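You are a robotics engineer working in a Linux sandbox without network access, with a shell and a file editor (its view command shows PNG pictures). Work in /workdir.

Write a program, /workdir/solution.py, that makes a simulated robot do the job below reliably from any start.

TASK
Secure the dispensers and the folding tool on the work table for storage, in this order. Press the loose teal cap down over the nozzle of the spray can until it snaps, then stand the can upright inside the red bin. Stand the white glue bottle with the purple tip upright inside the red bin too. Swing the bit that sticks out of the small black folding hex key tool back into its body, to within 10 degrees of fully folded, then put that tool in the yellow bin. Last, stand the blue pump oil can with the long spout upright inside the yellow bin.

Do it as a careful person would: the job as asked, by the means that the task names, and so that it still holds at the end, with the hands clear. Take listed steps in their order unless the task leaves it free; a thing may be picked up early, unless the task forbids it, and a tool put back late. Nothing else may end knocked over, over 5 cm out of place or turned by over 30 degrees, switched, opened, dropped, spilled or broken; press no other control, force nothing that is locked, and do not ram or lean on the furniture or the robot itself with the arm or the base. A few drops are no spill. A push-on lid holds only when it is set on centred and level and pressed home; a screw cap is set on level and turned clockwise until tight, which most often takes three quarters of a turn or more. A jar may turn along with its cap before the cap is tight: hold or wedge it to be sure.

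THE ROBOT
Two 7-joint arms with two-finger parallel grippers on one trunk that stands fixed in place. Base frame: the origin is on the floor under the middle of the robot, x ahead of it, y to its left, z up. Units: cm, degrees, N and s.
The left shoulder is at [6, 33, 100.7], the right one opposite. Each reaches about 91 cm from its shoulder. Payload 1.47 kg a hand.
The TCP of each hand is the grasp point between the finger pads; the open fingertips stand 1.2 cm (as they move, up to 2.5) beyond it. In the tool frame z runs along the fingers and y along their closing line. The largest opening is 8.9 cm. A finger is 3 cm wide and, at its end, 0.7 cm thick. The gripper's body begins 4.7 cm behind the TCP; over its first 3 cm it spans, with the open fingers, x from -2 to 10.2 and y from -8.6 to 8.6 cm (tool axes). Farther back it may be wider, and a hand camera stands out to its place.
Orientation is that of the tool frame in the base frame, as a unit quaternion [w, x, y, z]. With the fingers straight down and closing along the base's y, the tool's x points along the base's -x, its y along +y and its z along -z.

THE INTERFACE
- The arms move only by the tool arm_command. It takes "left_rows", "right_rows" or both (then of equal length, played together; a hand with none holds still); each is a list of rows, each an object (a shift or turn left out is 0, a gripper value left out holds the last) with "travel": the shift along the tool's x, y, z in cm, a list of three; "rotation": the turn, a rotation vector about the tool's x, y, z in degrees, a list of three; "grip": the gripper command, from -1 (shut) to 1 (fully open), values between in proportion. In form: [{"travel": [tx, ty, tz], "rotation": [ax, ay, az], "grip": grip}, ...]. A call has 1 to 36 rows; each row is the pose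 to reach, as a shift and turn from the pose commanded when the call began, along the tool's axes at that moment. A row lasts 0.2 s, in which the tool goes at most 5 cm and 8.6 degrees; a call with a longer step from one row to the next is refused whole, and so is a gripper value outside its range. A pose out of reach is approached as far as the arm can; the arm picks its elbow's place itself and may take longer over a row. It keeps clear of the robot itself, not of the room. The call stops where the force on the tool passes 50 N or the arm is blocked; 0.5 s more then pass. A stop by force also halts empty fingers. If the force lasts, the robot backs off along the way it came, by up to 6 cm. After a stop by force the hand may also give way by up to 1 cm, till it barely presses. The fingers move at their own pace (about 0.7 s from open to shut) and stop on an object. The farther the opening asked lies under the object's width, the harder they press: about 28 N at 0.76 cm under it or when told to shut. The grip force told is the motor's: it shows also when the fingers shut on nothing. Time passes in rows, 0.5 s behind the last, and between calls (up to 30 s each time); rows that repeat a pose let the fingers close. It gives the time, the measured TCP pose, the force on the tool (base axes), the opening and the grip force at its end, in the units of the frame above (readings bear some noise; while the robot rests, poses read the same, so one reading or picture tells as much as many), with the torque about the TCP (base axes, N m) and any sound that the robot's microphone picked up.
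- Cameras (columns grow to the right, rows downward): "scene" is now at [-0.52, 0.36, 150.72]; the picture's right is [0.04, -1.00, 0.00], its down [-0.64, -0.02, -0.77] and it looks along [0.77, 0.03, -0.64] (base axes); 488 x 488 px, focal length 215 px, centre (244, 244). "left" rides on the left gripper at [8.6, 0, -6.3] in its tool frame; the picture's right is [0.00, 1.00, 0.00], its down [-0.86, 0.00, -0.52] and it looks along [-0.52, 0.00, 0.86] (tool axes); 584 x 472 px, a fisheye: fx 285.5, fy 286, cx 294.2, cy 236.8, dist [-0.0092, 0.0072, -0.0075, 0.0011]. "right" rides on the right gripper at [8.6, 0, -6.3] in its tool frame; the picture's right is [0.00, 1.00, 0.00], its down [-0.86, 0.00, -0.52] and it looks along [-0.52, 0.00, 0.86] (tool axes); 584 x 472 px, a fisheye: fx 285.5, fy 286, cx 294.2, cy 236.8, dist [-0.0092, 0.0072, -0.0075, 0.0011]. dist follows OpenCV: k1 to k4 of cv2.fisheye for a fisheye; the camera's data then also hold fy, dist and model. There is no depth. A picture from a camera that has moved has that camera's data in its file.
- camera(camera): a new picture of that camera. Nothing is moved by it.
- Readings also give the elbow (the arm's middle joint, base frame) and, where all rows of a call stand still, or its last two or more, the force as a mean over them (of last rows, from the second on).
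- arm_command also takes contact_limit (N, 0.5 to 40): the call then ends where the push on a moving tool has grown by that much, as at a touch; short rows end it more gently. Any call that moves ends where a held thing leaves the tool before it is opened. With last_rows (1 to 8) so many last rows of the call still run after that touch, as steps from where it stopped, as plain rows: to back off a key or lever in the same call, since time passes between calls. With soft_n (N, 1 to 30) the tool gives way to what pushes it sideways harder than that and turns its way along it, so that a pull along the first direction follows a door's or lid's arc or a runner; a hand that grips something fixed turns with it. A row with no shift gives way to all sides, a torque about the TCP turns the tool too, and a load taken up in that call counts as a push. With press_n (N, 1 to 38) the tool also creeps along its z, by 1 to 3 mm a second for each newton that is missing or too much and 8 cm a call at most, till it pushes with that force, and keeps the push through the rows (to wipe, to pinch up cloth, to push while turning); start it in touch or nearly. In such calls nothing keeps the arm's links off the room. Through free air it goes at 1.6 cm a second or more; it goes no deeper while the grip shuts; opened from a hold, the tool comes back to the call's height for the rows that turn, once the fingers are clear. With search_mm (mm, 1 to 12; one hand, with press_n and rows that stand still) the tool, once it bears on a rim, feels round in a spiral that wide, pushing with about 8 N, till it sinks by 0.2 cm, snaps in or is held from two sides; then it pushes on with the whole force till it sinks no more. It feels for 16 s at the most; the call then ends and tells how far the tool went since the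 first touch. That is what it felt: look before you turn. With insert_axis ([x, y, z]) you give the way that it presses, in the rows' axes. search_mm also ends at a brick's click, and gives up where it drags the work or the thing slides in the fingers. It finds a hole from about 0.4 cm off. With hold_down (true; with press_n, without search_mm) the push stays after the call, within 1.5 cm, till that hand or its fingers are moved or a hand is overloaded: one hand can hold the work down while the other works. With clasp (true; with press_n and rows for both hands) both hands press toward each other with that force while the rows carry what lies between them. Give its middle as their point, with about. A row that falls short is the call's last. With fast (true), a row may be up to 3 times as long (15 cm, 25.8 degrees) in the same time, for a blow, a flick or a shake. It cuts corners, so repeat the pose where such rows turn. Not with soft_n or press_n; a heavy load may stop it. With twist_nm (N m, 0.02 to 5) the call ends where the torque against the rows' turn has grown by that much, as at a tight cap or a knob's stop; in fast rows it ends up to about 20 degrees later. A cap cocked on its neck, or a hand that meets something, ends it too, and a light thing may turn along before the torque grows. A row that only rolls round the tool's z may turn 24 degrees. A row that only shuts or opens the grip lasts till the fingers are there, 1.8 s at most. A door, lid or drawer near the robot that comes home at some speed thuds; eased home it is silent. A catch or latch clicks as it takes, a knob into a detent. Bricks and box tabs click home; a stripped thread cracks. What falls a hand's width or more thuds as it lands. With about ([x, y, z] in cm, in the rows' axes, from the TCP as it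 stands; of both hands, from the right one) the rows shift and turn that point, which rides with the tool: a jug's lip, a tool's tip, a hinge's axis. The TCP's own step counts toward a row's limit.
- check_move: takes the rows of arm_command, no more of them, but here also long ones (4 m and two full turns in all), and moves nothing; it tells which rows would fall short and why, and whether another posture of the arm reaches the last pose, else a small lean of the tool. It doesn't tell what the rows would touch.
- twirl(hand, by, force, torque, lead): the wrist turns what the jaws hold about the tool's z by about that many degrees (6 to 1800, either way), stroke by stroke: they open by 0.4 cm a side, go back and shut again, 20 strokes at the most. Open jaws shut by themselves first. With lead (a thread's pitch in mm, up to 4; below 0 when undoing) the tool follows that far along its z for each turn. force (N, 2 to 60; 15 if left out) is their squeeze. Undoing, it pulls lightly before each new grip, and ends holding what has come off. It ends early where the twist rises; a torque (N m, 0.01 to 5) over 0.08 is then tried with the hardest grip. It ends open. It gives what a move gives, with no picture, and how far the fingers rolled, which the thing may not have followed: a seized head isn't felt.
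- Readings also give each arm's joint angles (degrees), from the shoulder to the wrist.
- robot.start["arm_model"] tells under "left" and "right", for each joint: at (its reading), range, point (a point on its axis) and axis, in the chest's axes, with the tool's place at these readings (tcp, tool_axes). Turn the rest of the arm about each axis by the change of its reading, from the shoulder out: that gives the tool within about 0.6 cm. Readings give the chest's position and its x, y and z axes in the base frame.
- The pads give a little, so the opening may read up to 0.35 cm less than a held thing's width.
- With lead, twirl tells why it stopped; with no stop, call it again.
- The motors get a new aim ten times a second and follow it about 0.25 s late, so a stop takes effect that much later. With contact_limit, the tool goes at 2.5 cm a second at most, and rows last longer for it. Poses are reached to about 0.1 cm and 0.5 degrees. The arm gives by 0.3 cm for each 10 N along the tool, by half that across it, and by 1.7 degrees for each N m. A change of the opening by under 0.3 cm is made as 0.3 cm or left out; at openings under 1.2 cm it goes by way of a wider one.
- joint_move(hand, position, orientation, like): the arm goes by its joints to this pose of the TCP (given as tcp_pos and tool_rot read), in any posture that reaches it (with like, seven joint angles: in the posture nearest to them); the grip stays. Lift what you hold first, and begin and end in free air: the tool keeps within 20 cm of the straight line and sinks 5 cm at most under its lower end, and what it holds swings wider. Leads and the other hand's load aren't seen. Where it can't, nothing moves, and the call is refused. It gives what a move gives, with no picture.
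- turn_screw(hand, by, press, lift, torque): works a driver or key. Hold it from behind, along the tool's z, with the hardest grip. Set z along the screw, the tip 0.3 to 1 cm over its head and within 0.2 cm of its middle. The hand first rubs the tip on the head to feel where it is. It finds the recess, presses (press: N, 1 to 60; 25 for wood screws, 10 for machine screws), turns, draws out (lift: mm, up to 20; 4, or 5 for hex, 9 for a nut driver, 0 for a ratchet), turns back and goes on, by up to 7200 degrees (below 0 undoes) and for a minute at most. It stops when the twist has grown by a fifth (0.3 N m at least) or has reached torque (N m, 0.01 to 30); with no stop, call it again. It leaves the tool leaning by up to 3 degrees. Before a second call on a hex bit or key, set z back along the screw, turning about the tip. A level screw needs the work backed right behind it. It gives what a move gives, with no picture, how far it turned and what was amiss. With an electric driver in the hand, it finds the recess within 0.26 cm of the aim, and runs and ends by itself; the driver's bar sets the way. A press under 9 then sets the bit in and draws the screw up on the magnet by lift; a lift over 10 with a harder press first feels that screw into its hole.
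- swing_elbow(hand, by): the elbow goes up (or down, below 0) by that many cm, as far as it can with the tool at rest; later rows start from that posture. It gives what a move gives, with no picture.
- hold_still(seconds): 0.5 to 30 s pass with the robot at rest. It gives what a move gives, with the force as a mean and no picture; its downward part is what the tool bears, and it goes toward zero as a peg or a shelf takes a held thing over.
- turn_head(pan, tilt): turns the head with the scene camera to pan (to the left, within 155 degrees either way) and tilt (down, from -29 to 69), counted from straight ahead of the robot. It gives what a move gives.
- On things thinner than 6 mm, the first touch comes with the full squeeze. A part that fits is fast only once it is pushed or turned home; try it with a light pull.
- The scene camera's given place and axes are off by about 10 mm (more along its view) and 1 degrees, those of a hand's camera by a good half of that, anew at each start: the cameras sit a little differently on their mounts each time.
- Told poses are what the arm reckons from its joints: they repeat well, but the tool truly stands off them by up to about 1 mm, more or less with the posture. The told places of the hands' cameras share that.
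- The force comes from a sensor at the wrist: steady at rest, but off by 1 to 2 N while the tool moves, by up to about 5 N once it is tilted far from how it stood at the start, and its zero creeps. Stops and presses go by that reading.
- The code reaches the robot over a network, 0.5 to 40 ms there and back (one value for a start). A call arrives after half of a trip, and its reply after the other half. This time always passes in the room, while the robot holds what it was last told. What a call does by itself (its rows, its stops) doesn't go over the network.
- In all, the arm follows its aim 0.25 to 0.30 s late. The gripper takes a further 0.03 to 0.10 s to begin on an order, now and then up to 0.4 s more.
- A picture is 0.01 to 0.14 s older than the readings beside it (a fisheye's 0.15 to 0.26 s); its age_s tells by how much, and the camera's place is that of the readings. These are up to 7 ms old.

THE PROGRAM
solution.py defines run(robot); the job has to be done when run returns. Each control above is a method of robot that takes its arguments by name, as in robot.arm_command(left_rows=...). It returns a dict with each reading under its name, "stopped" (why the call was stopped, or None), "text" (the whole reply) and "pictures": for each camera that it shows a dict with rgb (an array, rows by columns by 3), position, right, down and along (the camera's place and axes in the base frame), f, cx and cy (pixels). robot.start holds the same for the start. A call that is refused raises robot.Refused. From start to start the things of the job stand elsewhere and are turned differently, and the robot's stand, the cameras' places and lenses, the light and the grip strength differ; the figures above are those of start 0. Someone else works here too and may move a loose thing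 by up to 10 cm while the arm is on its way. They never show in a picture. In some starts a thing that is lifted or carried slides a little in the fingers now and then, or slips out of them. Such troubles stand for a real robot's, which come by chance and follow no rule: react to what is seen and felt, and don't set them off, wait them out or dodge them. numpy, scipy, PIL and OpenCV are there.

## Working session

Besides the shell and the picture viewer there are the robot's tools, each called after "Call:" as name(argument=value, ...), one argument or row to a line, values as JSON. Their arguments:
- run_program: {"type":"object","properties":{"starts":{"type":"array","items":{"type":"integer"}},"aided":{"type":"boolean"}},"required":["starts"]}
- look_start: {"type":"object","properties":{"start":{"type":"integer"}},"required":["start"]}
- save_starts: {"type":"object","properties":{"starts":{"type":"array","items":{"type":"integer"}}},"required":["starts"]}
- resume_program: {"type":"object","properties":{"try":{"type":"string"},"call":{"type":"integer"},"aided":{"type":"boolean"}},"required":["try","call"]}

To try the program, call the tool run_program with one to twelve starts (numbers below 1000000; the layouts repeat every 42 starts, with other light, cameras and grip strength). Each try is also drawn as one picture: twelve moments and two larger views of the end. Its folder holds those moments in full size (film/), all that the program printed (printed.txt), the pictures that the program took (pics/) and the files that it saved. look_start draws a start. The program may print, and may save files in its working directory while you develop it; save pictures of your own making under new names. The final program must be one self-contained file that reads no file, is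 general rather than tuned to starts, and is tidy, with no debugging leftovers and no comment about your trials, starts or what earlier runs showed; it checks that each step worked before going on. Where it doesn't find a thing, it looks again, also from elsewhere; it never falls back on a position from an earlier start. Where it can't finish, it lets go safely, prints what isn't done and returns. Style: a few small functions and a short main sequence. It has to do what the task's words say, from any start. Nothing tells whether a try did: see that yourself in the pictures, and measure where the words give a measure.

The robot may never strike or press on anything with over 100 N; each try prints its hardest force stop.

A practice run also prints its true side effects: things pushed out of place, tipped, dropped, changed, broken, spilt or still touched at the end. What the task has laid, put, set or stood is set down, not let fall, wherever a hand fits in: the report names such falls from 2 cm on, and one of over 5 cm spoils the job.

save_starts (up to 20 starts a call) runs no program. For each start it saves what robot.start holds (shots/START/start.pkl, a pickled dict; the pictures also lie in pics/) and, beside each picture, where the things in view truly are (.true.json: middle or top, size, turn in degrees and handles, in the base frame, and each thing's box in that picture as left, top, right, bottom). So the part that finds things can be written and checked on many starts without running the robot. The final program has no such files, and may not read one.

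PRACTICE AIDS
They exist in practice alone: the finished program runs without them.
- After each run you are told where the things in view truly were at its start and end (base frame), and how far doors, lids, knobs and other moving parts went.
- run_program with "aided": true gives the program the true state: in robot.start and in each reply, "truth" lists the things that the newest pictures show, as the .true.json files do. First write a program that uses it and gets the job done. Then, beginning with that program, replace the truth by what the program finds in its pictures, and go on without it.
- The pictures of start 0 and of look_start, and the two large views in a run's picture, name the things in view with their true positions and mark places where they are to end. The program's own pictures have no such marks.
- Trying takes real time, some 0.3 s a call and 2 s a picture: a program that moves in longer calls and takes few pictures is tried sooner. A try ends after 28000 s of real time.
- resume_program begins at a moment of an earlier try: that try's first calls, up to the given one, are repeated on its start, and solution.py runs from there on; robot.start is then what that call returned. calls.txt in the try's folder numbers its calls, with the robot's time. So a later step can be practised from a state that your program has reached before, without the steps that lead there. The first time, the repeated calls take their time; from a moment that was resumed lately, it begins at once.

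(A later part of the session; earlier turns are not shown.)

```bash
cd /workdir; cat /tmp/t5.py; cat dev/ed.py; cat dev/t_wall.py; cat dev/log.py; cat dev/build.sh; cat runs/054_start185/log.txt | head -60
```

```text
__name__='x'
exec(open('/workdir/dev/t_wall.py').read())
R.start=pickle.load(open('/workdir/shots/185/start.pkl','rb'))
b=Bench(R); REC,views=rec('054_start185'); r=REC[0]; b.things={r['name']:r['pose'] for r in REC[:7]}
V=views(r); bare=b.measure_top(V,np.tile([0,0,r['height']],(5,1))); b.clutter,b.free=b.measure_clutter(V),b.free_spots(bare)
h=b.hands[0]
for canpos in ((42.6,27.4),(46,12),(55,15)):
  b.things['can']=shift(*canpos,b.height); print('can',canpos)
  for g in GRASPS['cap']:
    ch=stances('cap',b.things['cap']); P=ch[0]@g.pose
    m=np.minimum(h.arm.solve(P)[1],h.arm.solve(shift(z=HOVER)@P)[1]); pts=place(P,hand_points(8.2))
    gaps={n:room(pts,{n:p},b.wall) for n,p in b.without('cap').items()}
    G=np.min(list(gaps.values()),0); ok=m>0
    print(round(180-lean_of(g.pose)),'reach',ok.sum(),'maxm %.0f'%m.max(),'best gap %.1f'%(G[ok].max() if ok.any() else -9),'clear',(G>.35).sum(),'best m of clear %.0f'%(m[G>.35].max() if (G>.35).any() else -99), 'lowest %.2f'%(pts[...,2].min()-b.height))
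  for hh in b.hands[1:]: print(' right',[hh.arm.solve(stances('cap',b.things['cap'])[0]@g.pose)[1].max().round() for g in GRASPS['cap']])
import sys
def sub(f,a,b):
    f='/workdir/src/'+f.removesuffix('.py')+'.py'; s=open(f).read(); assert s.count(a)==1,(f,s.count(a),a); open(f,'w').write(s.replace(a,b))
def between(f,a,z,b):
    f='/workdir/src/'+f.removesuffix('.py')+'.py'; s=open(f).read(); i=s.index(a); j=s.index(z,i+1) if z else len(s); open(f,'w').write(s[:i]+b+s[j:])
exec(open('/workdir/dev/load.py').read())
import re
class R: start=pickle.load(open('/workdir/shots/1/start.pkl','rb'))
def bench_at(run,upto):
    b=Bench(R); REC,views=rec(run); r=REC[0]; b.things={r['name']:r['pose'] for r in REC[:7]}
    V=views(r); bare=b.measure_top(V,np.tile([0,0,r['height']],(5,1))); b.clutter,b.free=b.measure_clutter(V),b.free_spots(bare)
    for r in REC[7:]:
        if max(r['calls'])<=upto and 'pose' in r and r['q']>.5 and r['name']!='tool on edge': b.things[r['name']]=r['pose']
    del b.things['cap'],b.things['can']; return b
if __name__=='__main__':
  runs={}
  for d in sorted(glob.glob('/workdir/runs/04*_start*/rec.pkl')):
    run=d.split('/')[-2]; m=re.search(r'\[(\d+) \d+s\] plan oil can ',open(f'/workdir/runs/{run}/log.txt').read())
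    if m and len(rec(run)[0][0]['calls'])==10: runs[int(run.split('start')[1])%42]=run,int(m[1])
  for k in sorted(runs)[int(sys.argv[1])::2]:
    run,c=runs[k]; b=bench_at(run,c); P=b.things['oil can']; out=f'{k} {run} edge {P[1,3]-b.area[2]:.0f} x {P[0,3]-b.area[0]:.0f} yaw {yaw_of(P):.0f}'
    f=plan(b,'oil can',homes) or plan(b,'oil can',onward_spots)
    if f:
        h,g,p=f; way=np.array([p,shift(z=HOVER)@p,*column(h.arm,shift(z=HOVER)@p,b.height+CLEAR)])
        J=h.arm.solve(way)[0]
        out+=f" {h.side[0]} {[i for i,x in enumerate(GRASPS['oil can']) if x is g]} wall gap {(place(way,hand_points(3.3))[...,1].min(1)-b.wall).round(0)} m {h.arm.solve(way)[1].min():.0f}"
    else: out+=' NONE'
    print(out,flush=True)
# development logging, wrapped round the program's functions
import pickle,time,traceback
np.set_printoptions(precision=2,suppress=True,linewidth=150)
LOG=open('log.txt','w'); TRUTH={}; KEYS={}; REC=[]; NOW=[0]; CALLS=[0]
def lg(*a):
    print(f'[{CALLS[0]} {NOW[0]:.0f}s]',*a,file=LOG,flush=True)
def tname(t):
    n=t['name']
    if n=='parts bin': return 'yellow bin' if t['centre'][1]>20 else 'red bin'
    return {'lid':'cap','contact cleaner can':'can','glue bottle':'glue','oil can':'oil can','folding hex key tool':'tool'}.get(n)
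def tpose(n):
    t=TRUTH.get('can' if n=='capped can' else n)
    if not t: return None
    P=shift(*t['centre'][:2],t['foot_top_z'][0])@turn(z=t['yaw'])
    return P@{'oil can':shift(2.9),'tool':turn(z=90),'red bin':turn(z=-90),'yellow bin':turn(z=-90)}.get(n,np.eye(4))
class Spy:
    def __init__(s,r): s.r=r; s.start=r.start; s.Refused=r.Refused; s.note(r.start,'start')
    def note(s,o,k):
        NOW[0]=o.get('time_s',NOW[0])
        for t in o.get('truth') or []:
            if t['name'].startswith('fold-out'): TRUTH['bit']=t
            if 'now' in t and 'key' in t['name']: KEYS[t['name']]=t['now']
            if 'centre' in t and 'size' in t and tname(t): TRUTH[tname(t)]=t
        st=o.get('stopped'); hd=o['text'].partition('heard:')[2].strip()
        if st and 'changed by as much' not in st or hd: lg('  !!',k,st and st[:60],hd.split('\n')[0])
        for w in ('short','out of reach'):
            if w in o['text']: lg('  !! text',[l for l in o['text'].split('\n') if w in l][0][:200]); break
    def __getattr__(s,k):
        def f(**kw):
            try: o=getattr(s.r,k)(**kw)
            except s.r.Refused as e: CALLS[0]+=1; lg('  !! refused',k,str(e)[:300]); raise
            CALLS[0]+=1; s.note(o,k); return o
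        return f
_View=View.__init__
def _vi(s,picture,mount,opening,load=None):
    _View(s,picture,mount,opening,load); s.args=(picture,np.array(mount),opening,load); s.call=CALLS[0]
View.__init__=_vi
_rem=View.remount
def _rm(s,m): _rem(s,m); s.mount=np.array(m)
View.remount=_rm
_rec=recognise
def recognise(name,views,height,area,taken,expected=None):
    p,q=_rec(name,views,height,area,taken,expected); T=tpose(name); e=''
    if T is not None: e=f"err {(p-T)[:2,3]}"+('' if name in ROUND else f" {(yaw_of(p)-yaw_of(T)+180)%360-180:.1f}")+f" ttilt {TRUTH['can' if name=='capped can' else name]['tilt']}"
    f='' if name in ROUND else f"face {facing(name,p,views):.2f}/{facing(name,p@turn(z=180),views):.2f} yaw {yaw_of(p):.0f} tilt {np.degrees(np.arccos(min(1,p[2,2]))):.0f}"
    if name=='tool': f+=f' bit {bit_sign(views,p):.2f} keys {key_sign(views,p,-1):.2f} tbit {TRUTH.get("bit",{}).get("now")}'
    lg(f'  see {name} n{len(views)} q {q:.2f} {p[:3,3]}',f,'' if expected is None else f'moved {apart(p,expected):.1f}',e)
    REC.append(dict(name=name,calls=[v.call for v in views],height=height,area=area,taken=taken,expected=expected,true=T,truth=dict(TRUTH),pose=p,q=q))
    for v in views: VIEWS[v.call]=(v.args[0],v.mount,*v.args[2:])
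    return p,q
VIEWS={}
def wrap(name,fmt=None):
    f=globals()[name]
    def g(*a,**k):
        t=time.process_time()
        try: r=f(*a,**k)
        except Exception as e:
            lg(name,'raised',repr(e)); raise
        lg(name,fmt(r,*a) if fmt else '',f'({time.process_time()-t:.0f}s)'); return r
    globals()[name]=g
def hs(h): return f"{h.side[0]} {h.pose[:3,3]} w {h.opening} F {h.force} q {np.round(h.reply[h.side+'_joint angles']).astype(int)}"
def gi(n,g): return [k for k,x in enumerate(GRASPS[n]+TAIL_GRASPS) if x.pose is g.pose]
wrap('plan',lambda r,b,n,spots,*a:f"{n} {getattr(spots,'__name__','folding')} "+(f"{r[0].side} grasp {gi(n,r[1])} gap {room(place(r[2],hand_points(r[1].width+r[1].play))[None],b.without(n),b.wall)[0]:.1f}" if r else 'NONE'))
wrap('pick',lambda r,b,n,h,*a:hs(h)); wrap('carry',lambda r,b,h,*a:hs(h)); wrap('set_down',lambda r,b,h,*a:f'{r} {hs(h)}')
wrap('press_cap',lambda r,b:str(b.heard('snap'))); wrap('fold',lambda r,b,*a:f"{r} bit {TRUTH.get('bit',{}).get('now')} keys {list(KEYS.values())} depth {DEPTH}"); wrap('make_room'); wrap('put_home',lambda r,*a:str(r)); wrap('put_aside')
_ch=check_hold
def check_hold(b,h,*k):
    n,g=h.load; T=tpose(n)
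    lg('  hold',n,h.side[0],'w',h.opening,'F',h.force,'z',round(h.pose[2,3]-g.pose[2,3]-b.height,2))
    return _ch(b,h,*k)
_wt=way_to
def way_to(b,h,goal):
    rows=_wt(b,h,goal); f=(rows@np.linalg.inv(h.load[1].pose))[:,:3,3]-[b.area[0],0,b.height]
    lg(f"  way {h.load[0]} rows {len(rows)} high {(f[:,2]>6).sum()} top {f[:,2].max():.0f} x {f[0,0]:.0f}/{f[:,0].max():.0f}/{f[-1,0]:.0f} m {h.arm.solve(rows)[1].min():.0f}"); return rows
_lg=let_go
def let_go(b,h,*a,**k):
    lg('  let_go',h.load[0],'w',h.opening,'z',round(height_of(b,h),2),'at',h.pose[:2,3]); return _lg(b,h,*a,**k)
_sv=Bench.survey
def _s(b):
    _sv(b); lg('height',round(b.height,2),'area',np.array(b.area),'free',len(b.free),[h.mount for h in b.hands])
Bench.survey=_s
_run=run
def run(robot):
    t=time.time()
    try: _run(Spy(robot))
    except Exception: traceback.print_exc(file=LOG); LOG.flush(); raise
    finally:
        lg('real',round(time.time()-t)); pickle.dump((REC,VIEWS),open('rec.pkl','wb'))
_rf=recognise_fallen
MID={'glue':(0,0,8.75),'oil can':(-2.9,0,9.3),'capped can':(0,0,8.1),'can':(0,0,8.1),'cap':(0,0,2.3),'tool':(0,0,1.1)}
def recognise_fallen(name,views,*a):
    p,q=_rf(name,views,*a); t=TRUTH.get('can' if name=='capped can' else name)
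    lg(f'  see fallen {name} n{len(views)} q {q:.2f} lean {lean_of(p):.0f}',t and f"ttilt {t['tilt']} err {place(p,[MID[name]])[0]-t['centre']}"); return p,q
wrap('plan_righting',lambda r,b,n,*a:r and f"{n} {r[0].side} w {r[1].width} tilts {(180-lean_of(r[2][[0,3,-1]])).round()} slope {np.degrees(np.arcsin(r[2][0,2,1])):.0f} m {r[0].arm.solve(r[2])[1].min():.0f}")
wrap('drag',lambda r,b,n,h,p,pull:f'{h.side} pull {pull[:2,3]} tilt {180-lean_of(p):.0f}'); wrap('grab',lambda r,b,n,h,*a:hs(h)); wrap('stand_up')
_rf2=recognise_fallen
def recognise_fallen(name,views,height,area):
    REC.append(dict(name=name,fallen=True,calls=[v.call for v in views],height=height,area=area,truth=dict(TRUTH),t=TRUTH.get('can' if name=='capped can' else name),true=None))
    for v in views: VIEWS[v.call]=(v.args[0],v.mount,*v.args[2:])
    return _rf2(name,views,height,area)
DEPTH=[0]
_sw=sweep
def sweep(p,frame):
    lg(f'  sweep at {frame[:3,3]} pitch {np.degrees(np.arcsin(frame[2,0])):.0f} yaw {np.degrees(np.arctan2(-frame[0,1],frame[1,1])):.0f}'); g=p.glide; DEPTH[0]=None
    def glide(*a,**k):
        r=g(*a,**k)
        if k.get('contact_limit')==4: DEPTH[0]=round(apart(frame@SWEEP[-1],p.pose),2)
        return r
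    p.glide=glide
    try: return _sw(p,frame)
    finally: del p.glide
_print=print
def print(*a,**k):
    if 'file' not in k: traceback.print_exc(file=LOG); LOG.flush()
    _print(*a,**k)
#!/bin/bash
# build.sh dev|final
cd /workdir; cat src/*.py > solution.py
[ "$1" = dev ] && { echo; echo; cat dev/log.py; } >> solution.py
python -m pyflakes solution.py 2>/dev/null; python -m py_compile solution.py && wc -l solution.py
[43 44s]   see red bin n10 q 0.96 [33.4   1.52 71.6 ] face 0.38/0.00 yaw -85 tilt 0  err [-0.    0.02] -0.0 ttilt 0
[43 44s]   see yellow bin n10 q 0.90 [36.44 48.85 71.6 ] face 0.13/0.00 yaw -86 tilt 0  err [0.04 0.15] -0.4 ttilt 0
[43 44s]   see oil can n10 q 0.78 [ 38.72 -42.8   71.6 ] face 0.93/0.03 yaw 161 tilt 1  err [0.06 0.16] 0.5 ttilt 0
[43 44s]   see glue n10 q 0.78 [ 34.71 -26.16  71.6 ] face 0.32/0.32 yaw 132 tilt 0  err [-0.09  0.14] 179.9 ttilt 0
[43 44s]   see cap n10 q 0.82 [31.97 28.1  71.6 ]   err [-0.03  0.1 ] ttilt 0
[43 44s]   see can n10 q 0.64 [42.61 27.43 71.6 ]   err [0.01 0.13] ttilt 0
[43 44s]   see tool n10 q 0.82 [69.55 20.84 71.6 ] face 0.32/0.16 yaw 56 tilt 0 bit 0.18 keys 0.06 tbit 178.0  err [-0.05  0.34] -1.5 ttilt 1
[43 44s] height 71.6 area [ 26.  81. -60.  70.] free 347 [array([-0.95, -0.29,  0.14, -0.54, -0.2 ,  0.03]), array([ 0.23,  0.2 , -0.75,  0.02,  0.26, -0.52])]
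[50 57s]   see can n2 q 0.79 [42.55 27.36 71.6 ]  moved 0.1 err [-0.05  0.06] ttilt 0
[56 62s]   see cap n2 q 0.69 [31.97 28.11 71.6 ]  moved 0.0 err [-0.03  0.11] ttilt 0
[56 62s]   see fallen cap n2 q 0.81 lean 16 ttilt 0 err [-0.53  0.28 -0.37]
[56 62s] plan cap homes NONE (0s)
[56 62s] plan cap onward_spots NONE (0s)
[62 69s]   see can n2 q 0.78 [42.53 27.37 71.6 ]  moved 0.0 err [-0.07  0.07] ttilt 0
[62 69s] plan can spare_spots left grasp [0] gap 3.0 (1s)
[67 77s]   see can n1 q 0.53 [42.86 27.6  71.6 ]  moved 0.4 err [0.26 0.3 ] ttilt 0
[69 82s] grab l [42.54 27.33 83.86] w 6.6 F [ 0.3 -0.5  0.4] q [  11   -7   -2  148   -1   39 -141] (0s)
[69 82s]   hold can l w 6.6 F [ 0.3 -0.5  0.4] z 0.01
[70 83s]   hold can l w 6.6 F [ 0.   0.2 -2.4] z 2.83
[70 83s] pick l [42.47 27.44 86.68] w 6.6 F [ 0.   0.2 -2.4] q [  11  -10   -2  146   -1   44 -141] (0s)
[70 83s]   way can rows 10 high 3 top 10 x 18/23/20 m 19
[71 86s]   hold can l w 6.6 F [ 0.5  0.2 -2.4] z 2.74
[71 86s] carry l [46.04 12.01 86.59] w 6.6 F [ 0.5  0.2 -2.4] q [  20    5    7  129   -1   46 -122] (0s)
[72 89s]   hold can l w 6.6 F [ 0.3 -0.1 -1.9] z -0.02
[72 89s]   let_go can w 6.6 z -0.03 at [46.07 11.99]
[74 91s] set_down True l [46.02 12.06 98.61] w 7.65 F [ 0.4 -0.1  0.7] q [  20   -4    8  118    1   66 -123] (0s)
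[74 91s] put_aside  (0s)
[74 91s] make_room  (1s)
[80 98s]   see can n2 q 0.79 [46.04 12.05 71.6 ]  moved 0.0 err [-0.06  0.05] ttilt 0
[86 102s]   see cap n2 q 0.70 [31.93 28.11 71.6 ]  moved 0.0 err [-0.07  0.11] ttilt 0
[86 102s]   see fallen cap n2 q 0.83 lean 166 ttilt 0 err [-0.63  0.3  -0.87]
[92 109s]   see cap n4 q 0.77 [31.97 28.1  71.6 ]  moved 0.1 err [-0.03  0.1 ] ttilt 0
[92 109s]   see fallen cap n4 q 0.83 lean 176 ttilt 0 err [-0.16  0.12 -0.58]
[92 109s] plan cap homes NONE (0s)
[92 109s] plan cap onward_spots NONE (0s)
[92 109s] make_room raised Trouble('no hand can get at the cap')
Traceback (most recent call last):
  File "solution.py", line 1723, in run
    step(bench)
    ~~~~^^^^^^^
  File "solution.py", line 1565, in cap_can
    fetch_cap(bench)
    ~~~~~~~~~^^^^^^^
  File "solution.py", line 1543, in fetch_cap
    move(bench, 'cap')
    ~~~~^^^^^^^^^^^^^^
  File "solution.py", line 1498, in move
    rearrange(bench, name)
    ~~~~~~~~~^^^^^^^^^^^^^
  File "solution.py", line 1487, in rearrange
    make_room(bench, name)
    ~~~~~~~~~^^^^^^^^^^^^^
  File "solution.py", line 1785, in g
    try: r=f(*a,**k)
           ~^^^^^^^^
  File "solution.py", line 1420, in make_room
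    raise Trouble(f'no hand can get at the {name}')
<run_path>.Trouble: no hand can get at the cap
[93 115s] real 193
```

```bash
cd /workdir; cat src/a_head.py src/c_hand.py src/d_arm.py src/e_rig.py
```

```text
"""Cap the spray can, fold the hex key tool and put four things away in two bins.

Lengths are in cm, angles in degrees; a pose is a 4 x 4 matrix in the base frame.
"""
import contextlib
import functools
import itertools
from collections import namedtuple

import cv2
import numpy as np
from scipy.ndimage import binary_fill_holes, gaussian_filter
from scipy.optimize import least_squares
from scipy.spatial import ConvexHull
from scipy.spatial.transform import Rotation, Slerp


class Trouble(Exception):
    """A step did not work."""


# ---------------------------------------------------------------- geometry

def shift(x=0.0, y=0.0, z=0.0):
    pose = np.eye(4)
    pose[:3, 3] = x, y, z
    return pose


def turn(x=0.0, y=0.0, z=0.0):
    pose = np.eye(4)
    pose[:3, :3] = Rotation.from_rotvec([x, y, z], degrees=True).as_matrix()
    return pose


def place(pose, points):
    """Points given in the frame of a pose (or of a stack of poses), in the outer frame."""
    return np.asarray(points) @ np.swapaxes(pose[..., :3, :3], -1, -2) + pose[..., None, :3, 3]


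def yaw_of(pose):
    return np.degrees(np.arctan2(pose[1, 0], pose[0, 0]))


def lean_of(pose):
    return np.degrees(np.arccos(np.clip(pose[..., 2, 2], -1, 1)))


def apart(a, b):
    return np.linalg.norm((a - b)[..., :3, 3], axis=-1)


def pointing(heading, tilt):
    """Fingers down, then raised by tilt toward heading, with the camera on the upper side."""
    return turn(z=heading) @ turn(y=-tilt) @ turn(x=180)


def lathe(*profile):
    """Points of a round body, from (radius, height) pairs."""
    angles = np.radians(np.arange(0, 360, 7.5))
    return np.array([(r * np.cos(a), r * np.sin(a), z) for r, z in profile for a in angles])


def tube(a, b):
    """Points of a piece of the oil can's spout."""
    ball = lathe(*((.38 * np.cos(t), .38 * np.sin(t)) for t in np.linspace(-1.5, 1.5, 7)))[::4]
    return np.vstack([ball + a, ball + b])


def block(*levels):
    """Corners of a box, from (half length, half width, height) triples."""
    return np.array([(a * i, b * j, z) for a, b, z in levels for i in (-1, 1) for j in (-1, 1)])


# ---------------------------------------------------------------- what things look like
# A thing's frame lies in the middle of its foot. Its x points to a bin's low front, to the
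# hex tool's hinge and to the oil can's handle.

WOOD_HUE = 15   # in warmer light, the warm hues are shifted back until the table has this one
HUES = {'red': (-14, 7, .55), 'wood': (7, 27, .33), 'brass': (27, 55, .3), 'yellow': (33, 55, .5),
        'teal': (155, 198, .25), 'blue': (208, 240, .28), 'purple': (255, 310, .28)}
CAP_SEAT = 13.0     # height of the cap's lower edge once it has snapped on
BIN_FLOOR = 0.4
ROUND = ('cap', 'can', 'capped can')
TARGETS = {'cap': 'can', 'can': 'red bin', 'capped can': 'red bin', 'glue': 'red bin', 'tool': 'yellow bin',
           'oil can': 'yellow bin'}
HINGE = np.array([3.35, 0.0, 1.1])
SPOUT = np.array([(-1, 0, 14.7), (-2, 0, 16.1), (-4, 0, 17.4), (-6, 0, 17.9), (-8, 0, 18.2),
                  (-10, 0, 18.2), (-11.8, 0, 18.2)])
BIN = [block((11.4, 7.1, 0), (11.55, 7.25, 6.6)), block((.1, 7.1, 0), (.4, 7.4, 12.5)) - [11.3, 0, 0],
       *(block((11.4, .1, 0), (11.7, .4, 12.5)) + [0, y, 0] for y in (-7, 7))]
SHOULDER = np.vstack([lathe((1.4, 12.9)), *(lathe((2.1, 7.5), (2.1, 9.3)) + [x, 0, 0] for x in (-1.2, 1.2))])
CAP = lathe((3.28, 0), (3.2, 4.35), (3.0, 4.6))

# Convex parts, each with its colour.
OUTLINES = {
    'cap': [('teal', CAP)],
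    'can': [('tin', lathe((3.3, .2), (3.3, 12.6), (2.7, 13.6), (1.6, 14.6)))],
    'capped can': [('teal', CAP + [0, 0, CAP_SEAT]), ('pale', lathe((3.3, .2), (3.3, CAP_SEAT)))],
    'glue': [('purple', lathe((1.5, 13), (1.5, 14.7), (.2, 16.8))), ('pale', SHOULDER)],
    'tool': [('grey', block((3.6, 1.95, .7), (3.6, 1.95, 1.8)))],
    'tool on edge': [('grey', block((3.7, .95, .2), (3.7, .95, 3.9)))],
    'oil can': [('blue', lathe((3.9, .2), (3.9, 7), (2, 9.3))),
                ('brass', lathe((1.95, 9.4), (1.95, 11.1))),
                ('brass', tube(*SPOUT[:2])), ('brass', tube(*SPOUT[3::2]))],
    'red bin': [('red', part) for part in BIN],
    'yellow bin': [('yellow', part) for part in BIN],
}
# Bands of colour that tell which way a thing lies.
BANDS = dict.fromkeys(('can', 'capped can'), [('teal', lathe((3.3, .6), (3.3, 1.9)))])
# Level cuts (colour, height, half length, half width); a cut as long as it is wide is round.
CUTS = {
    'cap': [('teal', .5, 3.2, 3.2), ('teal', 4.3, 3.2, 3.2)],
    'can': [('tin', 3, 3.2, 3.2), ('tin', 7, 3.2, 3.2), ('tin', 11, 3.2, 3.2), ('pale', 14, 2, 2)],
    'capped can': [('pale', 5, 3.2, 3.2), ('teal', 13.5, 3.2, 3.2), ('teal', 17.3, 3.2, 3.2)],
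    'glue': [('purple', 13, 1.5, 1.5), ('purple', 14.6, 1.5, 1.5)],
    'tool': [('grey', 1.2, 3.8, 2), ('dark', 1.2, 3.8, 2)],
    'tool on edge': [('grey', 1, 3.8, 1.1), ('grey', 3.4, 3.8, 1.1)],
    'oil can': [('blue', 1, 3.8, 3.8), ('blue', 6.5, 3.8, 3.8)],
    'red bin': [('red', .5, 11.4, 7.1), ('red', 12, 11.7, 7.4)],
    'yellow bin': [('yellow', .5, 11.4, 7.1), ('yellow', 12, 11.7, 7.4)],
}


def finger_reach(opening):
    """How far the fingertips stand beyond the TCP; they swing out as they shut."""
    return np.sqrt(5.5 ** 2 - (opening / 2 - .9) ** 2) - 3.0


def hand_parts(opening):
    """The hand as convex parts of eight corners each, in the tool frame; the fingers come first."""
    def level(x0, x1, y0, y1, z):
        return [(x0, y0, z), (x0, y1, z), (x1, y0, z), (x1, y1, z)]

    pad, tip, knee = opening / 2, finger_reach(opening), 5.6 + opening / 3
    finger = [level(-1.5, 1.5, pad, pad + .75, tip) + level(-1.5, 1.5, pad, pad + 1.6, tip - 1.6),
              level(-1.5, 1.5, pad, pad + 1.6, tip - 1.6) + level(-1.5, 1.5, pad, pad + 1.8, tip - 4.6),
              level(-1.2, 1.2, pad, pad + 1.8, tip - 4.6) + level(-1.2, 1.2, 2, knee, tip - 7.2)]
    body = [level(-2.6, 2.7, -5, 5, -4.6) + level(-3, 3.2, -5.3, 5.3, -9.5),
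            level(-3, 3.2, -5.3, 5.3, -9.5) + level(-3.8, 3.8, -4.4, 4.4, -15),
            level(-1.2, 1.2, -knee, knee, tip - 7.2) + level(-1.2, 1.2, -5.5, 5.5, -9.5),
            level(-6, -3, -2, 2, -8.1) + level(-6, -3, -2, 2, -12),
            level(8.8, 10, -1.8, 1.8, -6.2) + level(6.7, 11.4, -1.8, 1.8, -9.3),
            level(3, 10, -1.5, 1.5, -10.1) + level(3, 8, -1.5, 1.5, -12.5),
            level(-4.5, 4.5, -4.5, 4.5, -15) + level(-5.5, 5.5, -5.5, 5.5, -28)]
    return np.concatenate([finger, np.array(finger) * [1, -1, 1], body])


@functools.cache
def hand_points(opening):
    """Points on the hand's skin, close enough together to test for collisions."""
    skin = []
    for part in hand_parts(opening):
        grid = part.reshape(2, 2, 2, 3)
        for axis in range(3):
            near, far = grid.take(0, axis), grid.take(1, axis)
            grid = np.linspace(near, far, 2 + int(abs(far - near).max() / 1.2), axis=axis)
        skin += [grid.take([0, -1], axis).reshape(-1, 3) for axis in range(3)]
    return np.unique(np.vstack(skin).round(2), axis=0)


class Arm:
    """The kinematics of one arm, held with its elbow up."""

    def __init__(self, start, hand):
        model = start['arm_model'][hand]
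        chest, tool = shift(*start['chest position']), shift(*model['tcp'])
        chest[:3, :3] = np.transpose(start['chest axes'])
        tool[:3, :3] = Rotation.from_matrix(np.transpose(model['tool_axes'])).as_matrix()
        self.at, self.tool = np.array(model['at']), chest @ tool
        self.points = place(chest, model['point'])
        self.axes = np.array(model['axis']) @ chest[:3, :3].T
        self.sign = np.sign(self.points[0, 1])

    def azimuth(self, pose):
        offset = pose[..., :3, 3] - self.points[0]
        return np.degrees(np.arctan2(offset[..., 1], offset[..., 0]))

    def forward(self, joints):
        """Tool poses and Jacobians for a stack of joint angles."""
        pose, points, axes = np.tile(np.eye(4), (len(joints), 1, 1)), [], []
        for point, axis, angles in zip(self.points, self.axes, (joints - self.at).T):
            points.append(place(pose, [point])[:, 0])
            axes.append(pose[:, :3, :3] @ axis)
            step = np.tile(np.eye(4), (len(joints), 1, 1))
            step[:, :3, :3] = Rotation.from_rotvec(np.outer(angles, axis), degrees=True).as_matrix()
            step[:, :3, 3] = point - step[:, :3, :3] @ point
            pose = pose @ step
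        pose = pose @ self.tool
        swing = np.cross(axes, pose[:, :3, 3] - np.array(points)) / 30
        return pose, np.concatenate([swing, axes], 2).transpose(1, 2, 0)

    def solve(self, poses):
        """Joint angles for a stack of poses, and their margin to stops and singular postures."""
        joints = np.tile([0., 20, 0, 100, 0, 70, 0], (len(poses), 1))
        joints[:, 0] = self.azimuth(poses) * self.axes[0, 2]
        for _ in range(24):
            now, jacobian = self.forward(joints)
            jacobian[:, :, 2] = 0
            twist = Rotation.from_matrix(poses[:, :3, :3] @ now[:, :3, :3].transpose(0, 2, 1))
            error = np.c_[(poses - now)[:, :3, 3] / 30, twist.as_rotvec()]
            normal = jacobian.transpose(0, 2, 1) @ jacobian + 1e-3 * np.eye(7)
            step = np.linalg.solve(normal, jacobian.transpose(0, 2, 1) @ error[..., None])[..., 0]
            joints += np.degrees(step) / np.maximum(1, 2.5 * abs(step).max(1, keepdims=True))
        joints = (joints + 180) % 360 - 180
        j = joints.T
        margin = np.min([j[1] + 70, j[3] - 30, 160 - j[3], 110 - abs(j[4]), j[5] - 10, 150 - j[5],
                         172 - abs(j[6]), 2 * (22 + self.sign * poses[:, 1, 3])], 0)
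        return joints, np.where(np.linalg.norm(error, axis=1) < .005, margin, -99)


# ---------------------------------------------------------------- moving

def angle(a, b):
    """By how much two poses, or stacks of poses, are turned against each other."""
    return np.degrees(np.arccos(np.clip(((a * b)[..., :3, :3].sum((-1, -2)) - 1) / 2, -1, 1)))


def mileage(poses):
    """How far along a way each of its poses lies; a turn of 1.7 degrees counts as a cm."""
    steps = np.maximum(apart(poses[1:], poses[:-1]), angle(poses[1:], poses[:-1]) / 1.7)
    return np.r_[0, np.cumsum(steps + 1e-5)]


def spread(poses, count):
    """So many evenly spaced poses on the straight ways from the first of the poses to the last."""
    marks, found = mileage(poses), np.tile(np.eye(4), (count, 1, 1))
    at = np.linspace(0, marks[-1], count)
    found[:, :3, :3] = Slerp(marks, Rotation.from_matrix(poses[:, :3, :3]))(at).as_matrix()
    found[:, :3, 3] = np.transpose([np.interp(at, marks, line) for line in poses[:, :3, 3].T])
    return found


def path(poses, step=4.0):
    """Rows that lead through the poses, at most step cm apart."""
    poses = np.array(poses)
    return spread(poses, int(mileage(poses)[-1] / step) + 2)[1:]


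class Hand:
    """One arm with its gripper and its camera."""

    def __init__(self, robot, side):
        self.robot, self.side, self.arm = robot, side, Arm(robot.start, side)
        self.mount, self.heard = np.zeros(6), ''
        self.load = None    # the name of what the hand holds, and its grasp
        self.sag = 0        # how much lower than gripped it may hang
        self.read(robot.start)

    def read(self, reply):
        w, *xyz = reply[self.side + '_tool_rot']
        self.pose = shift(*reply[self.side + '_tcp_pos'])
        self.pose[:3, :3] = Rotation.from_quat([*xyz, w]).as_matrix()
        self.opening, self.reply = reply[self.side + '_grip_width'], reply
        self.force = np.array(reply[self.side + '_ft_force'])
        self.heard += reply['text'].partition('heard:')[2]
        return reply['stopped']

    def command(self, rows, **options):
        return self.read(self.robot.arm_command(**{self.side + '_rows': rows}, **options))

    def follow(self, rows, **options):
        """Go through the poses, one in each row; gives the reason if the arm was stopped."""
        for first in range(0, len(rows), 32):
            part = np.concatenate([path([self.pose, rows[first]], 4.5)[:-1], rows[first:first + 32]])
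            steps = np.linalg.inv(self.pose) @ part
            twists = Rotation.from_matrix(steps[:, :3, :3]).as_rotvec(degrees=True)
            stopped = self.command([{'travel': pose[:3, 3].tolist(), 'rotation': twist.tolist()}
                                    for pose, twist in zip(steps, twists)], **options)
            if stopped or mileage(np.array([self.pose, part[-1]]))[-1] > 4:
                return stopped or 'out of reach'

    def glide(self, *poses, step=4.0, **options):
        return self.follow(path([self.pose, *poses], step), **options)

    def swing(self, pose):
        """Go by the joints to a pose in free air."""
        *xyz, w = Rotation.from_matrix(pose[:3, :3]).as_quat()
        joints = self.arm.solve(pose[None])[0][0]
        try:
            stopped = self.read(self.robot.joint_move(hand=self.side, position=pose[:3, 3].tolist(),
                                                      orientation=[w, *xyz], like=joints.tolist()))
        except self.robot.Refused:
            way = self.arm.forward(np.linspace(self.reply[self.side + '_joint angles'], joints, 16))[0]
            way[:, 2, 3] = np.maximum(way[:, 2, 3], min(self.pose[2, 3], pose[2, 3]))
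            stopped = self.glide(*way[1:-1], pose)
        if stopped and 'force' in stopped:
            raise Trouble(f'the {self.side} arm has met something on its way')
        return stopped

    def grip(self, opening):
        self.command([{'grip': float(np.clip(opening / 8.89 * 2 - 1, -1, 1))}])

    def rest(self):
        self.read(self.robot.hold_still(seconds=.5))

    def look(self, hidden=None):
        self.rest()
        picture = self.robot.camera(camera=self.side)['pictures'][self.side]
        return View(picture, self.mount, self.opening, hidden)
```

```bash
cd /workdir; cat src/b_view.py
```

```text
# ---------------------------------------------------------------- pictures

class View:
    """A picture of a hand's fisheye camera, with its colour masks."""

    def __init__(self, picture, mount, opening, load=None):
        self.picture = picture
        self.focal = np.array([picture['f'], picture['fy']])
        self.centre = np.array([picture['cx'], picture['cy']])
        axes = np.column_stack([picture[key] for key in ('right', 'down', 'along')])
        self.told = shift(*picture['position'])
        self.told[:3, :3] = Rotation.from_matrix(axes).as_matrix()
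        self.remount(mount)
        self.rgb = cv2.GaussianBlur(picture['rgb'].astype(np.float32) / 255, (0, 0), .7)
        self.seen = self.unhidden(opening, load)
        self.masks = self.colours()

    def remount(self, mount):
        """Correct the told camera pose by the mount's error (a shift and a turn)."""
        self.pose = self.told @ shift(*mount[:3]) @ turn(*mount[3:])
        self.origin = self.pose[:3, 3]

    def bend(self, angle):
        return angle * np.polyval([*self.picture['dist'][::-1], 1], angle ** 2)

    def lens(self, local):
        radius = np.hypot(local[..., 0], local[..., 1]) + 1e-9
        angle = np.minimum(np.arctan2(radius, local[..., 2]), 1.5)
        return local[..., :2] * (self.bend(angle) / radius)[..., None] * self.focal + self.centre - .5

    def project(self, points):
        return self.lens((points - self.origin) @ self.pose[:3, :3])

    def rays(self, pixels):
        flat = (pixels + .5 - self.centre) / self.focal
        radius = np.linalg.norm(flat, axis=-1, keepdims=True) + 1e-9
        angles = np.linspace(0, 1.5, 600)
        angle = np.interp(radius, self.bend(angles), angles)
        return np.concatenate([flat / radius * np.sin(angle), np.cos(angle)], -1) @ self.pose[:3, :3].T

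    def unhidden(self, opening, load):
        """Where the picture shows neither the lens's rim nor the hand or the points of its load."""
        rows, columns = self.rgb.shape[:2]
        seen = np.zeros((rows, columns), np.uint8)
        cv2.circle(seen, tuple(int(c) for c in self.centre), 290, 255, -1)
        seen[int(.87 * rows):] = 0
        camera = shift(8.65, 0, -6.3) @ turn(y=-31.2) @ turn(z=90)
        for part in [*hand_parts(opening)[:6], *([] if load is None else [load])]:
            pixels = self.lens(place(np.linalg.inv(camera), part)).astype(np.int32)
            cv2.fillConvexPoly(seen, cv2.convexHull(pixels), 0)
        return cv2.erode(seen, np.ones((19, 29), np.uint8))

    def colours(self):
        hue, saturation, value = cv2.split(cv2.cvtColor(self.rgb, cv2.COLOR_RGB2HSV))
        hue = (hue + 40) % 360 - 40
        warm = hue[(hue > 7) & (hue < 27) & (saturation > .33) & (self.seen > 0)]
        hue -= (hue < 60) * np.clip(np.median(np.r_[warm, WOOD_HUE]) - WOOD_HUE, 0, 4)
        masks = {name: (hue > low) & (hue <= high) & (saturation > least) & (value > .06)
                 for name, (low, high, least) in HUES.items()}
        level, depth = (np.median(x[masks['wood']]) if masks['wood'].any() else .5 for x in (value, saturation))
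        masks['rich wood'] = masks['wood'] & (saturation > .67 * depth)     # the floor is a duller brown
        in_bin, tint, light = (cv2.medianBlur(np.uint8(255 * x), 91) / 255
                               for x in (masks['yellow'], saturation, value))
        tinted = (in_bin > 0) & ((value < .58 * light) | (saturation < .72 * tint))
        masks['grey'] = (saturation < .33) | (value < .3 * level) | tinted
        masks['dark'] = (saturation < .42) & (value < .7 * level) | tinted & (value < light)
        masks['pale'] = (saturation < .72 * depth) & (value > .6 * level)
        masks['tin'] = masks['pale'] | masks['teal']
        return {name: mask * self.seen for name, mask in masks.items()}


def sample(image, pixels):
    """The values, from 0 to 1, of a picture or a mask at a 2-D array of pixels."""
    pixels = pixels.astype(np.float32)
    values = cv2.remap(image, pixels[..., 0], pixels[..., 1], cv2.INTER_LINEAR)
    return values / np.float32(255 if image.dtype == np.uint8 else 1)


def share(views, colour, points):
    """For a 2-D array of points: in what share of the views each has this colour."""
    hits, seen = 0, .2
    for view in views:
        pixels = view.project(points)
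        hits = hits + sample(view.masks[colour], pixels)
        seen = seen + sample(view.seen, pixels)
    return hits / seen


def matches(views):
    """Pairs of views with the pixels that show the same spots."""
    sift = cv2.SIFT_create(2500, contrastThreshold=.015, enable_precise_upscale=True)
    features = []
    for view in views:
        grey = cv2.createCLAHE(3, (6, 6)).apply(cv2.cvtColor(view.picture['rgb'], cv2.COLOR_RGB2GRAY))
        keys, marks = sift.detectAndCompute(grey, view.seen)
        features.append((view, np.array([key.pt for key in keys]), marks))
    for (a, at_a, marks_a), (b, at_b, marks_b) in itertools.combinations(features, 2):
        good = [(m.queryIdx, m.trainIdx) for m, n in cv2.BFMatcher().knnMatch(marks_a, marks_b, k=2)
                if m.distance < .75 * n.distance]
        if len(good) > 5:
            i, j = np.transpose(good)
            _, miss, far = triangulate(a, b, at_a[i], at_b[j])
            keep = (abs(miss) < 12) & (far > 12) & (far < 150)
            yield a, b, at_a[i[keep]], at_b[j[keep]]


def triangulate(a, b, pixels_a, pixels_b):
    """Where rays meet, by how many pixels they miss each other, and how far away."""
    ray_a, ray_b, base = a.rays(pixels_a), b.rays(pixels_b), b.origin - a.origin
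    normal = np.cross(ray_a, ray_b)
    square = (normal ** 2).sum(1) + 1e-9
    far_a = (np.cross(base, ray_b) * normal).sum(1) / square
    far_b = (np.cross(base, ray_a) * normal).sum(1) / square
    points = (a.origin + ray_a * far_a[:, None] + b.origin + ray_b * far_b[:, None]) / 2
    miss = normal @ base / np.sqrt(square) / np.hypot(far_a, far_b) * a.focal[0]
    return points, miss, np.minimum(far_a, far_b)


def calibrate(views):
    """The mount's error that makes one camera's views agree, and the spots they then show."""
    pairs = list(matches(views))

    def misses(mount):
        for view in views:
            view.remount(mount)
        return np.concatenate([triangulate(*pair)[1] for pair in pairs] + [mount / 2])

    mount = np.zeros(6)
    for scale in (2, .5):
        mount = least_squares(misses, mount, bounds=(-2.5, 2.5), loss='cauchy', f_scale=scale).x
    agree = abs(misses(mount)[:-6]) < 1
    return mount, np.vstack([triangulate(*pair)[0] for pair in pairs])[agree]


def table_height(points):
    counts, edges = np.histogram(points[:, 2], np.arange(40, 100, .5))
    height = edges[np.argmax(np.convolve(counts, [1, 1, 1], 'same'))] + .25
    for band in (1, .4):
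        height = np.median(points[abs(points[:, 2] - height) < band, 2])
    return height


# ---------------------------------------------------------------- finding things

def stencil(length, width, yaw, cell):
    """Filters that take the mean of a cut's inside and of the rim round it."""
    half = int((np.hypot(length, width) + 2) / cell)
    x, y = np.mgrid[-half:half + 1, -half:half + 1] * cell
    c, s = np.cos(np.radians(yaw)), np.sin(np.radians(yaw))
    along, across = abs(c * x + s * y) - length, abs(c * y - s * x) - width
    out = np.hypot(x, y) - width if length == width else np.maximum(along, across)
    inside, rim = out < 0, (out > .3) & (out < 1.8)
    ends, sides = rim & (along > across), rim & (along <= across)
    return inside / inside.sum(), (ends / ends.sum() + sides / sides.sum()) / 2


def search(name, views, height, area, taken):
    """Upright poses in an area (x from, x to, y from, y to) that suit the views, the best first.

    Much in the room is as pale as the bare can, so a wide search for it gives more of them.
    """
    cell, solid = (.8, 4) if 'bin' in name else (.4, 0)
    x, y = np.meshgrid(np.arange(*area[:2], cell), np.arange(*area[2:], cell), indexing='ij')
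    cuts = [(*(share(views, tint, np.dstack([x, y, 0 * x + height + z])) for tint in (colour, 'wood')), size)
            for colour, z, *size in CUTS[name]]

    def score(yaw, own, table, size):
        inside, rim = stencil(*size, yaw, cell)
        contrast = cv2.filter2D(own, -1, inside - rim, borderType=cv2.BORDER_REPLICATE)
        return contrast + solid * cv2.filter2D(own / 3 - table, -1, inside)

    yaws = np.arange(0, 180 if 'tool' in name or 'bin' in name else 1, 6)
    scores = np.array([sum(score(yaw, *cut) for cut in cuts) for yaw in yaws])
    for pose in taken:
        scores[:, np.hypot(x - pose[0, 3], y - pose[1, 3]) < 4.5] = -np.inf
    least, wide = scores.max() - .5 * abs(scores.max()), name == 'can' and len(views) > 4
    for _ in range(12 if wide else 4):
        k, i, j = np.unravel_index(np.argmax(scores), scores.shape)
        if wide or scores[k, i, j] >= least:
            yield shift(x[i, j], y[i, j], height) @ turn(z=yaws[k])
        alike = abs((yaws - yaws[k] + 90) % 180 - 90) < 45
        scores[alike[:, None, None] & (np.hypot(x - x[i, j], y - y[i, j]) < 5)] = -np.inf


def blobs(views, colour, radius, height, area):
    """The middles of the blobs of a colour and size over an area, the plainest first."""
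    points = np.moveaxis(np.mgrid[area[0]:area[1], area[2]:area[3], height + 1:height + 19], 0, -1)
    own = share(views, colour, points.reshape(len(points), -1, 3)).reshape(points.shape[:3]) ** 3
    scores = gaussian_filter(own, radius / 2) - gaussian_filter(own, radius)
    for _ in range(3):
        middle = points.reshape(-1, 3)[np.argmax(scores)]
        scores[np.linalg.norm(points - middle, axis=3) < 6] = -1
        yield middle


def scatter(points, dice, count=70):
    """Random points just under the surface of a convex part."""
    faces = points[ConvexHull(points).simplices]
    sizes = np.linalg.norm(np.cross(faces[:, 1] - faces[:, 0], faces[:, 2] - faces[:, 0]), axis=1)
    chosen = dice.choice(faces, count, p=sizes / sizes.sum()) * dice.dirichlet([1, 1, 1], count)[..., None]
    return .95 * chosen.sum(1) + .05 * points.mean(0)


def search_fallen(name, views, height, area):
    """Leaning or lying poses in which a thing's parts cover their colours, found by random trials."""
    def score(poses):
        own = [share(views, tint, place(poses, points)).mean(1) for tint, points in parts]
        lowest = place(poses, foot)[..., 2].min(1)
        bare = share(views, 'wood', place(poses, foot)).mean(1)
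        return own[0] + 1.5 * np.sqrt(own).mean(0) - bare / 3 - abs(lowest - height) / 15

    dice, (colour, first), foot = np.random.default_rng(0), OUTLINES[name][0], BULK[name][:48:3]
    parts = [(tint, scatter(points, dice)) for tint, points in OUTLINES[name] + BANDS.get(name, [])]
    for middle in 2 * list(blobs(views, colour, np.ptp(first, axis=0).mean() / 2, height, area)):
        poses, centred = shift(*middle)[None], shift(*-first.mean(0))
        for reach, swing in (.8, 150), (.9, 30), (.7, 15), (.5, 8), (.3, 4), (.2, 2):
            steps = np.tile(np.eye(4), (3000, 1, 1))
            steps[:, :3, 3] = dice.normal(0, reach, (3000, 3))
            steps[:, :3, :3] = Rotation.from_rotvec(dice.normal(0, swing, (3000, 3)), degrees=True).as_matrix()
            poses = dice.choice(poses, 3000) @ steps
            poses = poses[np.argsort(-score(poses @ centred))[:40]]
        yield poses[0] @ centred


def contour(view, pose, points):
    """Evenly spread points of a convex part's outline, in the thing's own frame."""
    local = place(pose, points) - view.origin
    axes = np.linalg.svd(local.mean(0)[None])[2]
    flat = local @ axes.T
    corners = points[ConvexHull(flat[:, 1:] / flat[:, :1]).vertices]
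    corners = np.vstack([corners, corners[:1]])
    run = np.r_[0, np.cumsum(np.linalg.norm(np.diff(corners, axis=0), axis=1))]
    return np.column_stack([np.interp(np.linspace(0, run[-1], 90, endpoint=False), run, column)
                            for column in corners.T])


def outline(view, pose, parts):
    """Points of the outline that convex parts have together, their pixels and their normals there."""
    rims = np.array([contour(view, pose, points) for points in parts])
    pixels = view.project(place(pose, rims))
    normals = (np.roll(pixels, 1, 1) - np.roll(pixels, -1, 1))[..., ::-1] * [1, -1]
    normals /= np.linalg.norm(normals, axis=2, keepdims=True) + 1e-9
    normals *= np.sign(((pixels - pixels.mean(1, keepdims=True)) * normals).sum((1, 2), keepdims=True))
    covered = np.zeros(view.seen.shape, np.uint8)
    for polygon in pixels:
        cv2.fillPoly(covered, [polygon.round().astype(np.int32)], 1)
    outer = sample(covered, pixels + 2.5 * normals) == 0
    return rims[outer], pixels[outer], normals[outer]


def edges(view, pose, colour, parts, window):
    """Outline points, their normals in the picture and the colour's edge near each of them."""
    rim, pixels, normals = outline(view, pose, [points for tint, points in parts if tint == colour])
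    steps = np.arange(-window - 3, window + 3.1, .5)
    lines = pixels[:, None] + steps[:, None] * normals[:, None]
    rgb, mask = sample(view.rgb, lines), sample(view.masks[colour], lines)
    contrast = np.linalg.norm(rgb[:, 8:-4] - rgb[:, 4:-8], axis=2)
    border = np.clip(mask[:, :-12] - mask[:, 12:], 0, 1)
    best = np.argmax(contrast * (border + .1) * np.exp(-.5 * (steps[6:-6] / window) ** 2), axis=1)
    each = np.arange(len(rim))
    seen = sample(view.seen, lines).min(1) > .5
    keep = seen & (border[each, best] > .5)
    return rim[keep], normals[keep], lines[each, best + 6][keep], seen.sum()


def fit(parts, pose, views, free):
    """Move a pose along its free axes (0-2 shifts, 3-5 turns) onto the edges in the views.

    Gives the pose and the share of the visible outline that lies on an edge.
    """
    def moved(values):
        step = np.zeros(6)
        step[list(free)] = values
        return pose @ shift(*step[:3]) @ turn(*step[3:] * 10)

    def misses(values):
        trial = moved(values)
        return np.concatenate([((view.project(place(trial, rim)) - edge) * normals).sum(1)
                               for view, rim, normals, edge, _ in found] + [values])

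    for window in (10, 6, 3, 2):
        found = [(view, *edges(view, pose, colour, parts, window)) for view in views for colour in dict(parts)]
        result = least_squares(misses, np.zeros(len(free)), loss='cauchy', f_scale=window / 3)
        pose = moved(result.x)
    return pose, (abs(result.fun[:-len(free)]) < 2).sum() / (sum(part[-1] for part in found) + 20)


def bit_sign(views, pose):
    """How plainly the views show a thin line where the tool's bit would stick out."""
    x, y = np.mgrid[4.5:6.8:.15, -1.05:.66:.05]
    signs = []
    for view in views:
        pixels = view.project(place(pose, np.dstack([x, y, 0 * x + HINGE[2]])))
        light = np.log(sample(view.rgb, pixels) + .06)
        rise, fall = light[:, 7:-7] - light[:, :-14], light[:, 7:-7] - light[:, 14:]
        ridge = np.linalg.norm(np.minimum(abs(rise), abs(fall)) * (rise * fall > 0), axis=2)
        if sample(view.seen, pixels[:, 7:-7]).min() > .5:
            signs.append(np.median(ridge, 0).max())
    return np.mean(signs or [0])


def key_sign(views, pose, x):
    """How plainly the views show the stripes of the tool's keys across its top at x."""
    x, y = np.mgrid[x - .55:x + .55:.1, -1.3:1.31:.08]
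    tops = [sample(view.rgb, view.project(place(pose, np.dstack([x, y, 0 * x + 1.7])))) for view in views]
    light = np.log(np.mean(tops, 3) + .05).mean(1)
    return np.std(light - gaussian_filter(light, (0, 5)), 1).mean()


def hollow_sign(views, pose):
    """How much less teal the middle of the cap looks than its rim, as it does upside down."""
    rings = place(pose, [lathe((1, 2.3)), lathe((2.9, 4.3))])
    middle, rim = np.mean([sample(view.rgb, view.project(rings)) @ [-1, 1, 0] for view in views], (0, 2))
    return 1 - middle / max(rim, .01)


def front_sign(view, pose, colour):
    """How plainly a view shows a bin's front: its label from outside, its notch from inside."""
    z, y = np.meshgrid([2, 4.6, 9, 11], np.arange(-4.5, 4.6, .5), indexing='ij')
    pixels = view.project(place(pose, np.dstack([0 * y + 11.6, y, z])))
    foot, label, notch, top = sample(view.masks[colour], pixels)
    ahead = (np.linalg.inv(pose) @ view.pose)[0, 3] - 11.6
    signs = foot * notch * (1 - label) if ahead > 0 else label * (1 - notch) * (1 - top)
    return (signs * sample(view.seen, pixels).min(0)).mean() * min(abs(ahead) / 15, 1)


def facing(name, pose, views):
    """How well the views agree with the way that a thing is turned."""
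    if 'tool' in name:
        return bit_sign(views, pose) + key_sign(views, pose, -2.6) + key_sign(views, pose, -1)
    if name == 'oil can':
        return share(views, 'brass', place(pose, np.linspace(SPOUT[:-1], SPOUT[1:], 4))).mean()
    if name == 'glue':
        ends, sides = share(views, 'pale', place(pose, [block((2.7, .7, 9.3)), block((.7, 2.7, 9.3))]))
        return (ends - sides).mean()
    return np.mean([front_sign(view, pose, name.split()[0]) for view in views])


def rolled(name, pose, views):
    """A pose turned about its own axis to where it suits the views best."""
    return max((pose @ turn(z=yaw) for yaw in range(0, 360, 2)), key=lambda trial: facing(name, trial, views))


def recognise(name, views, height, area, taken, expected=None):
    """A thing's pose in the views, and the share of its outline that they show there."""
    def kept(pose):
        return 0 if expected is None else .05 * (angle(pose, expected) < 45) + .1 * (apart(pose, expected) < 2)

    def vacant(pose):
        return kept(pose) > .09 or all(apart(pose, other) > 3 for other in taken)

    def best(guesses):
        fits = [fit(OUTLINES[name], guess, views, free) for guess in guesses]
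        return max(((pose, quality * vacant(pose)) for pose, quality in fits),
                   key=lambda found: found[1] + kept(found[0]))

    free = (0, 1) if name in ROUND else (0, 1, 3, 4, 5) if name == 'oil can' else (0, 1, 5)
    guesses = list(search(name, views, height, area, taken))
    if name in ('oil can', 'glue'):
        guesses = [rolled(name, fit(OUTLINES[name][:1], guesses[0], views, (0, 1))[0], views)]
    pose, quality = best(guesses + [expected] * (expected is not None))
    if 'bin' in name:
        pose, quality = best(pose @ shift(x) @ turn(z=yaw) for x in (0, -2.5, 2.5) for yaw in (0, 180))
    if name not in (*ROUND, 'oil can'):
        pose = max(pose, pose @ turn(z=180), key=lambda p: facing(name, p, views) + kept(p))
    return pose, quality


def recognise_fallen(name, views, height, area):
    """The same for a thing that may lean or lie."""
    if name == 'tool':
        pose, quality = recognise('tool on edge', views, height, area, [])
        return pose @ shift(0, 1.1, 2.05) @ turn(x=90), quality
    free, fits = range(5 if name in ROUND else 6), []
    for guess in search_fallen(name, views, height, area):
        fits.append(fit(OUTLINES[name], guess, views, free))
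        if name == 'oil can':
            guess = rolled(name, fit(OUTLINES[name][:2], guess, views, range(5))[0], views)
        else:
            guess = fits[-1][0]
        fits.append(fit(OUTLINES[name], guess, views, free))
    return max(fits, key=lambda found: found[1])
```

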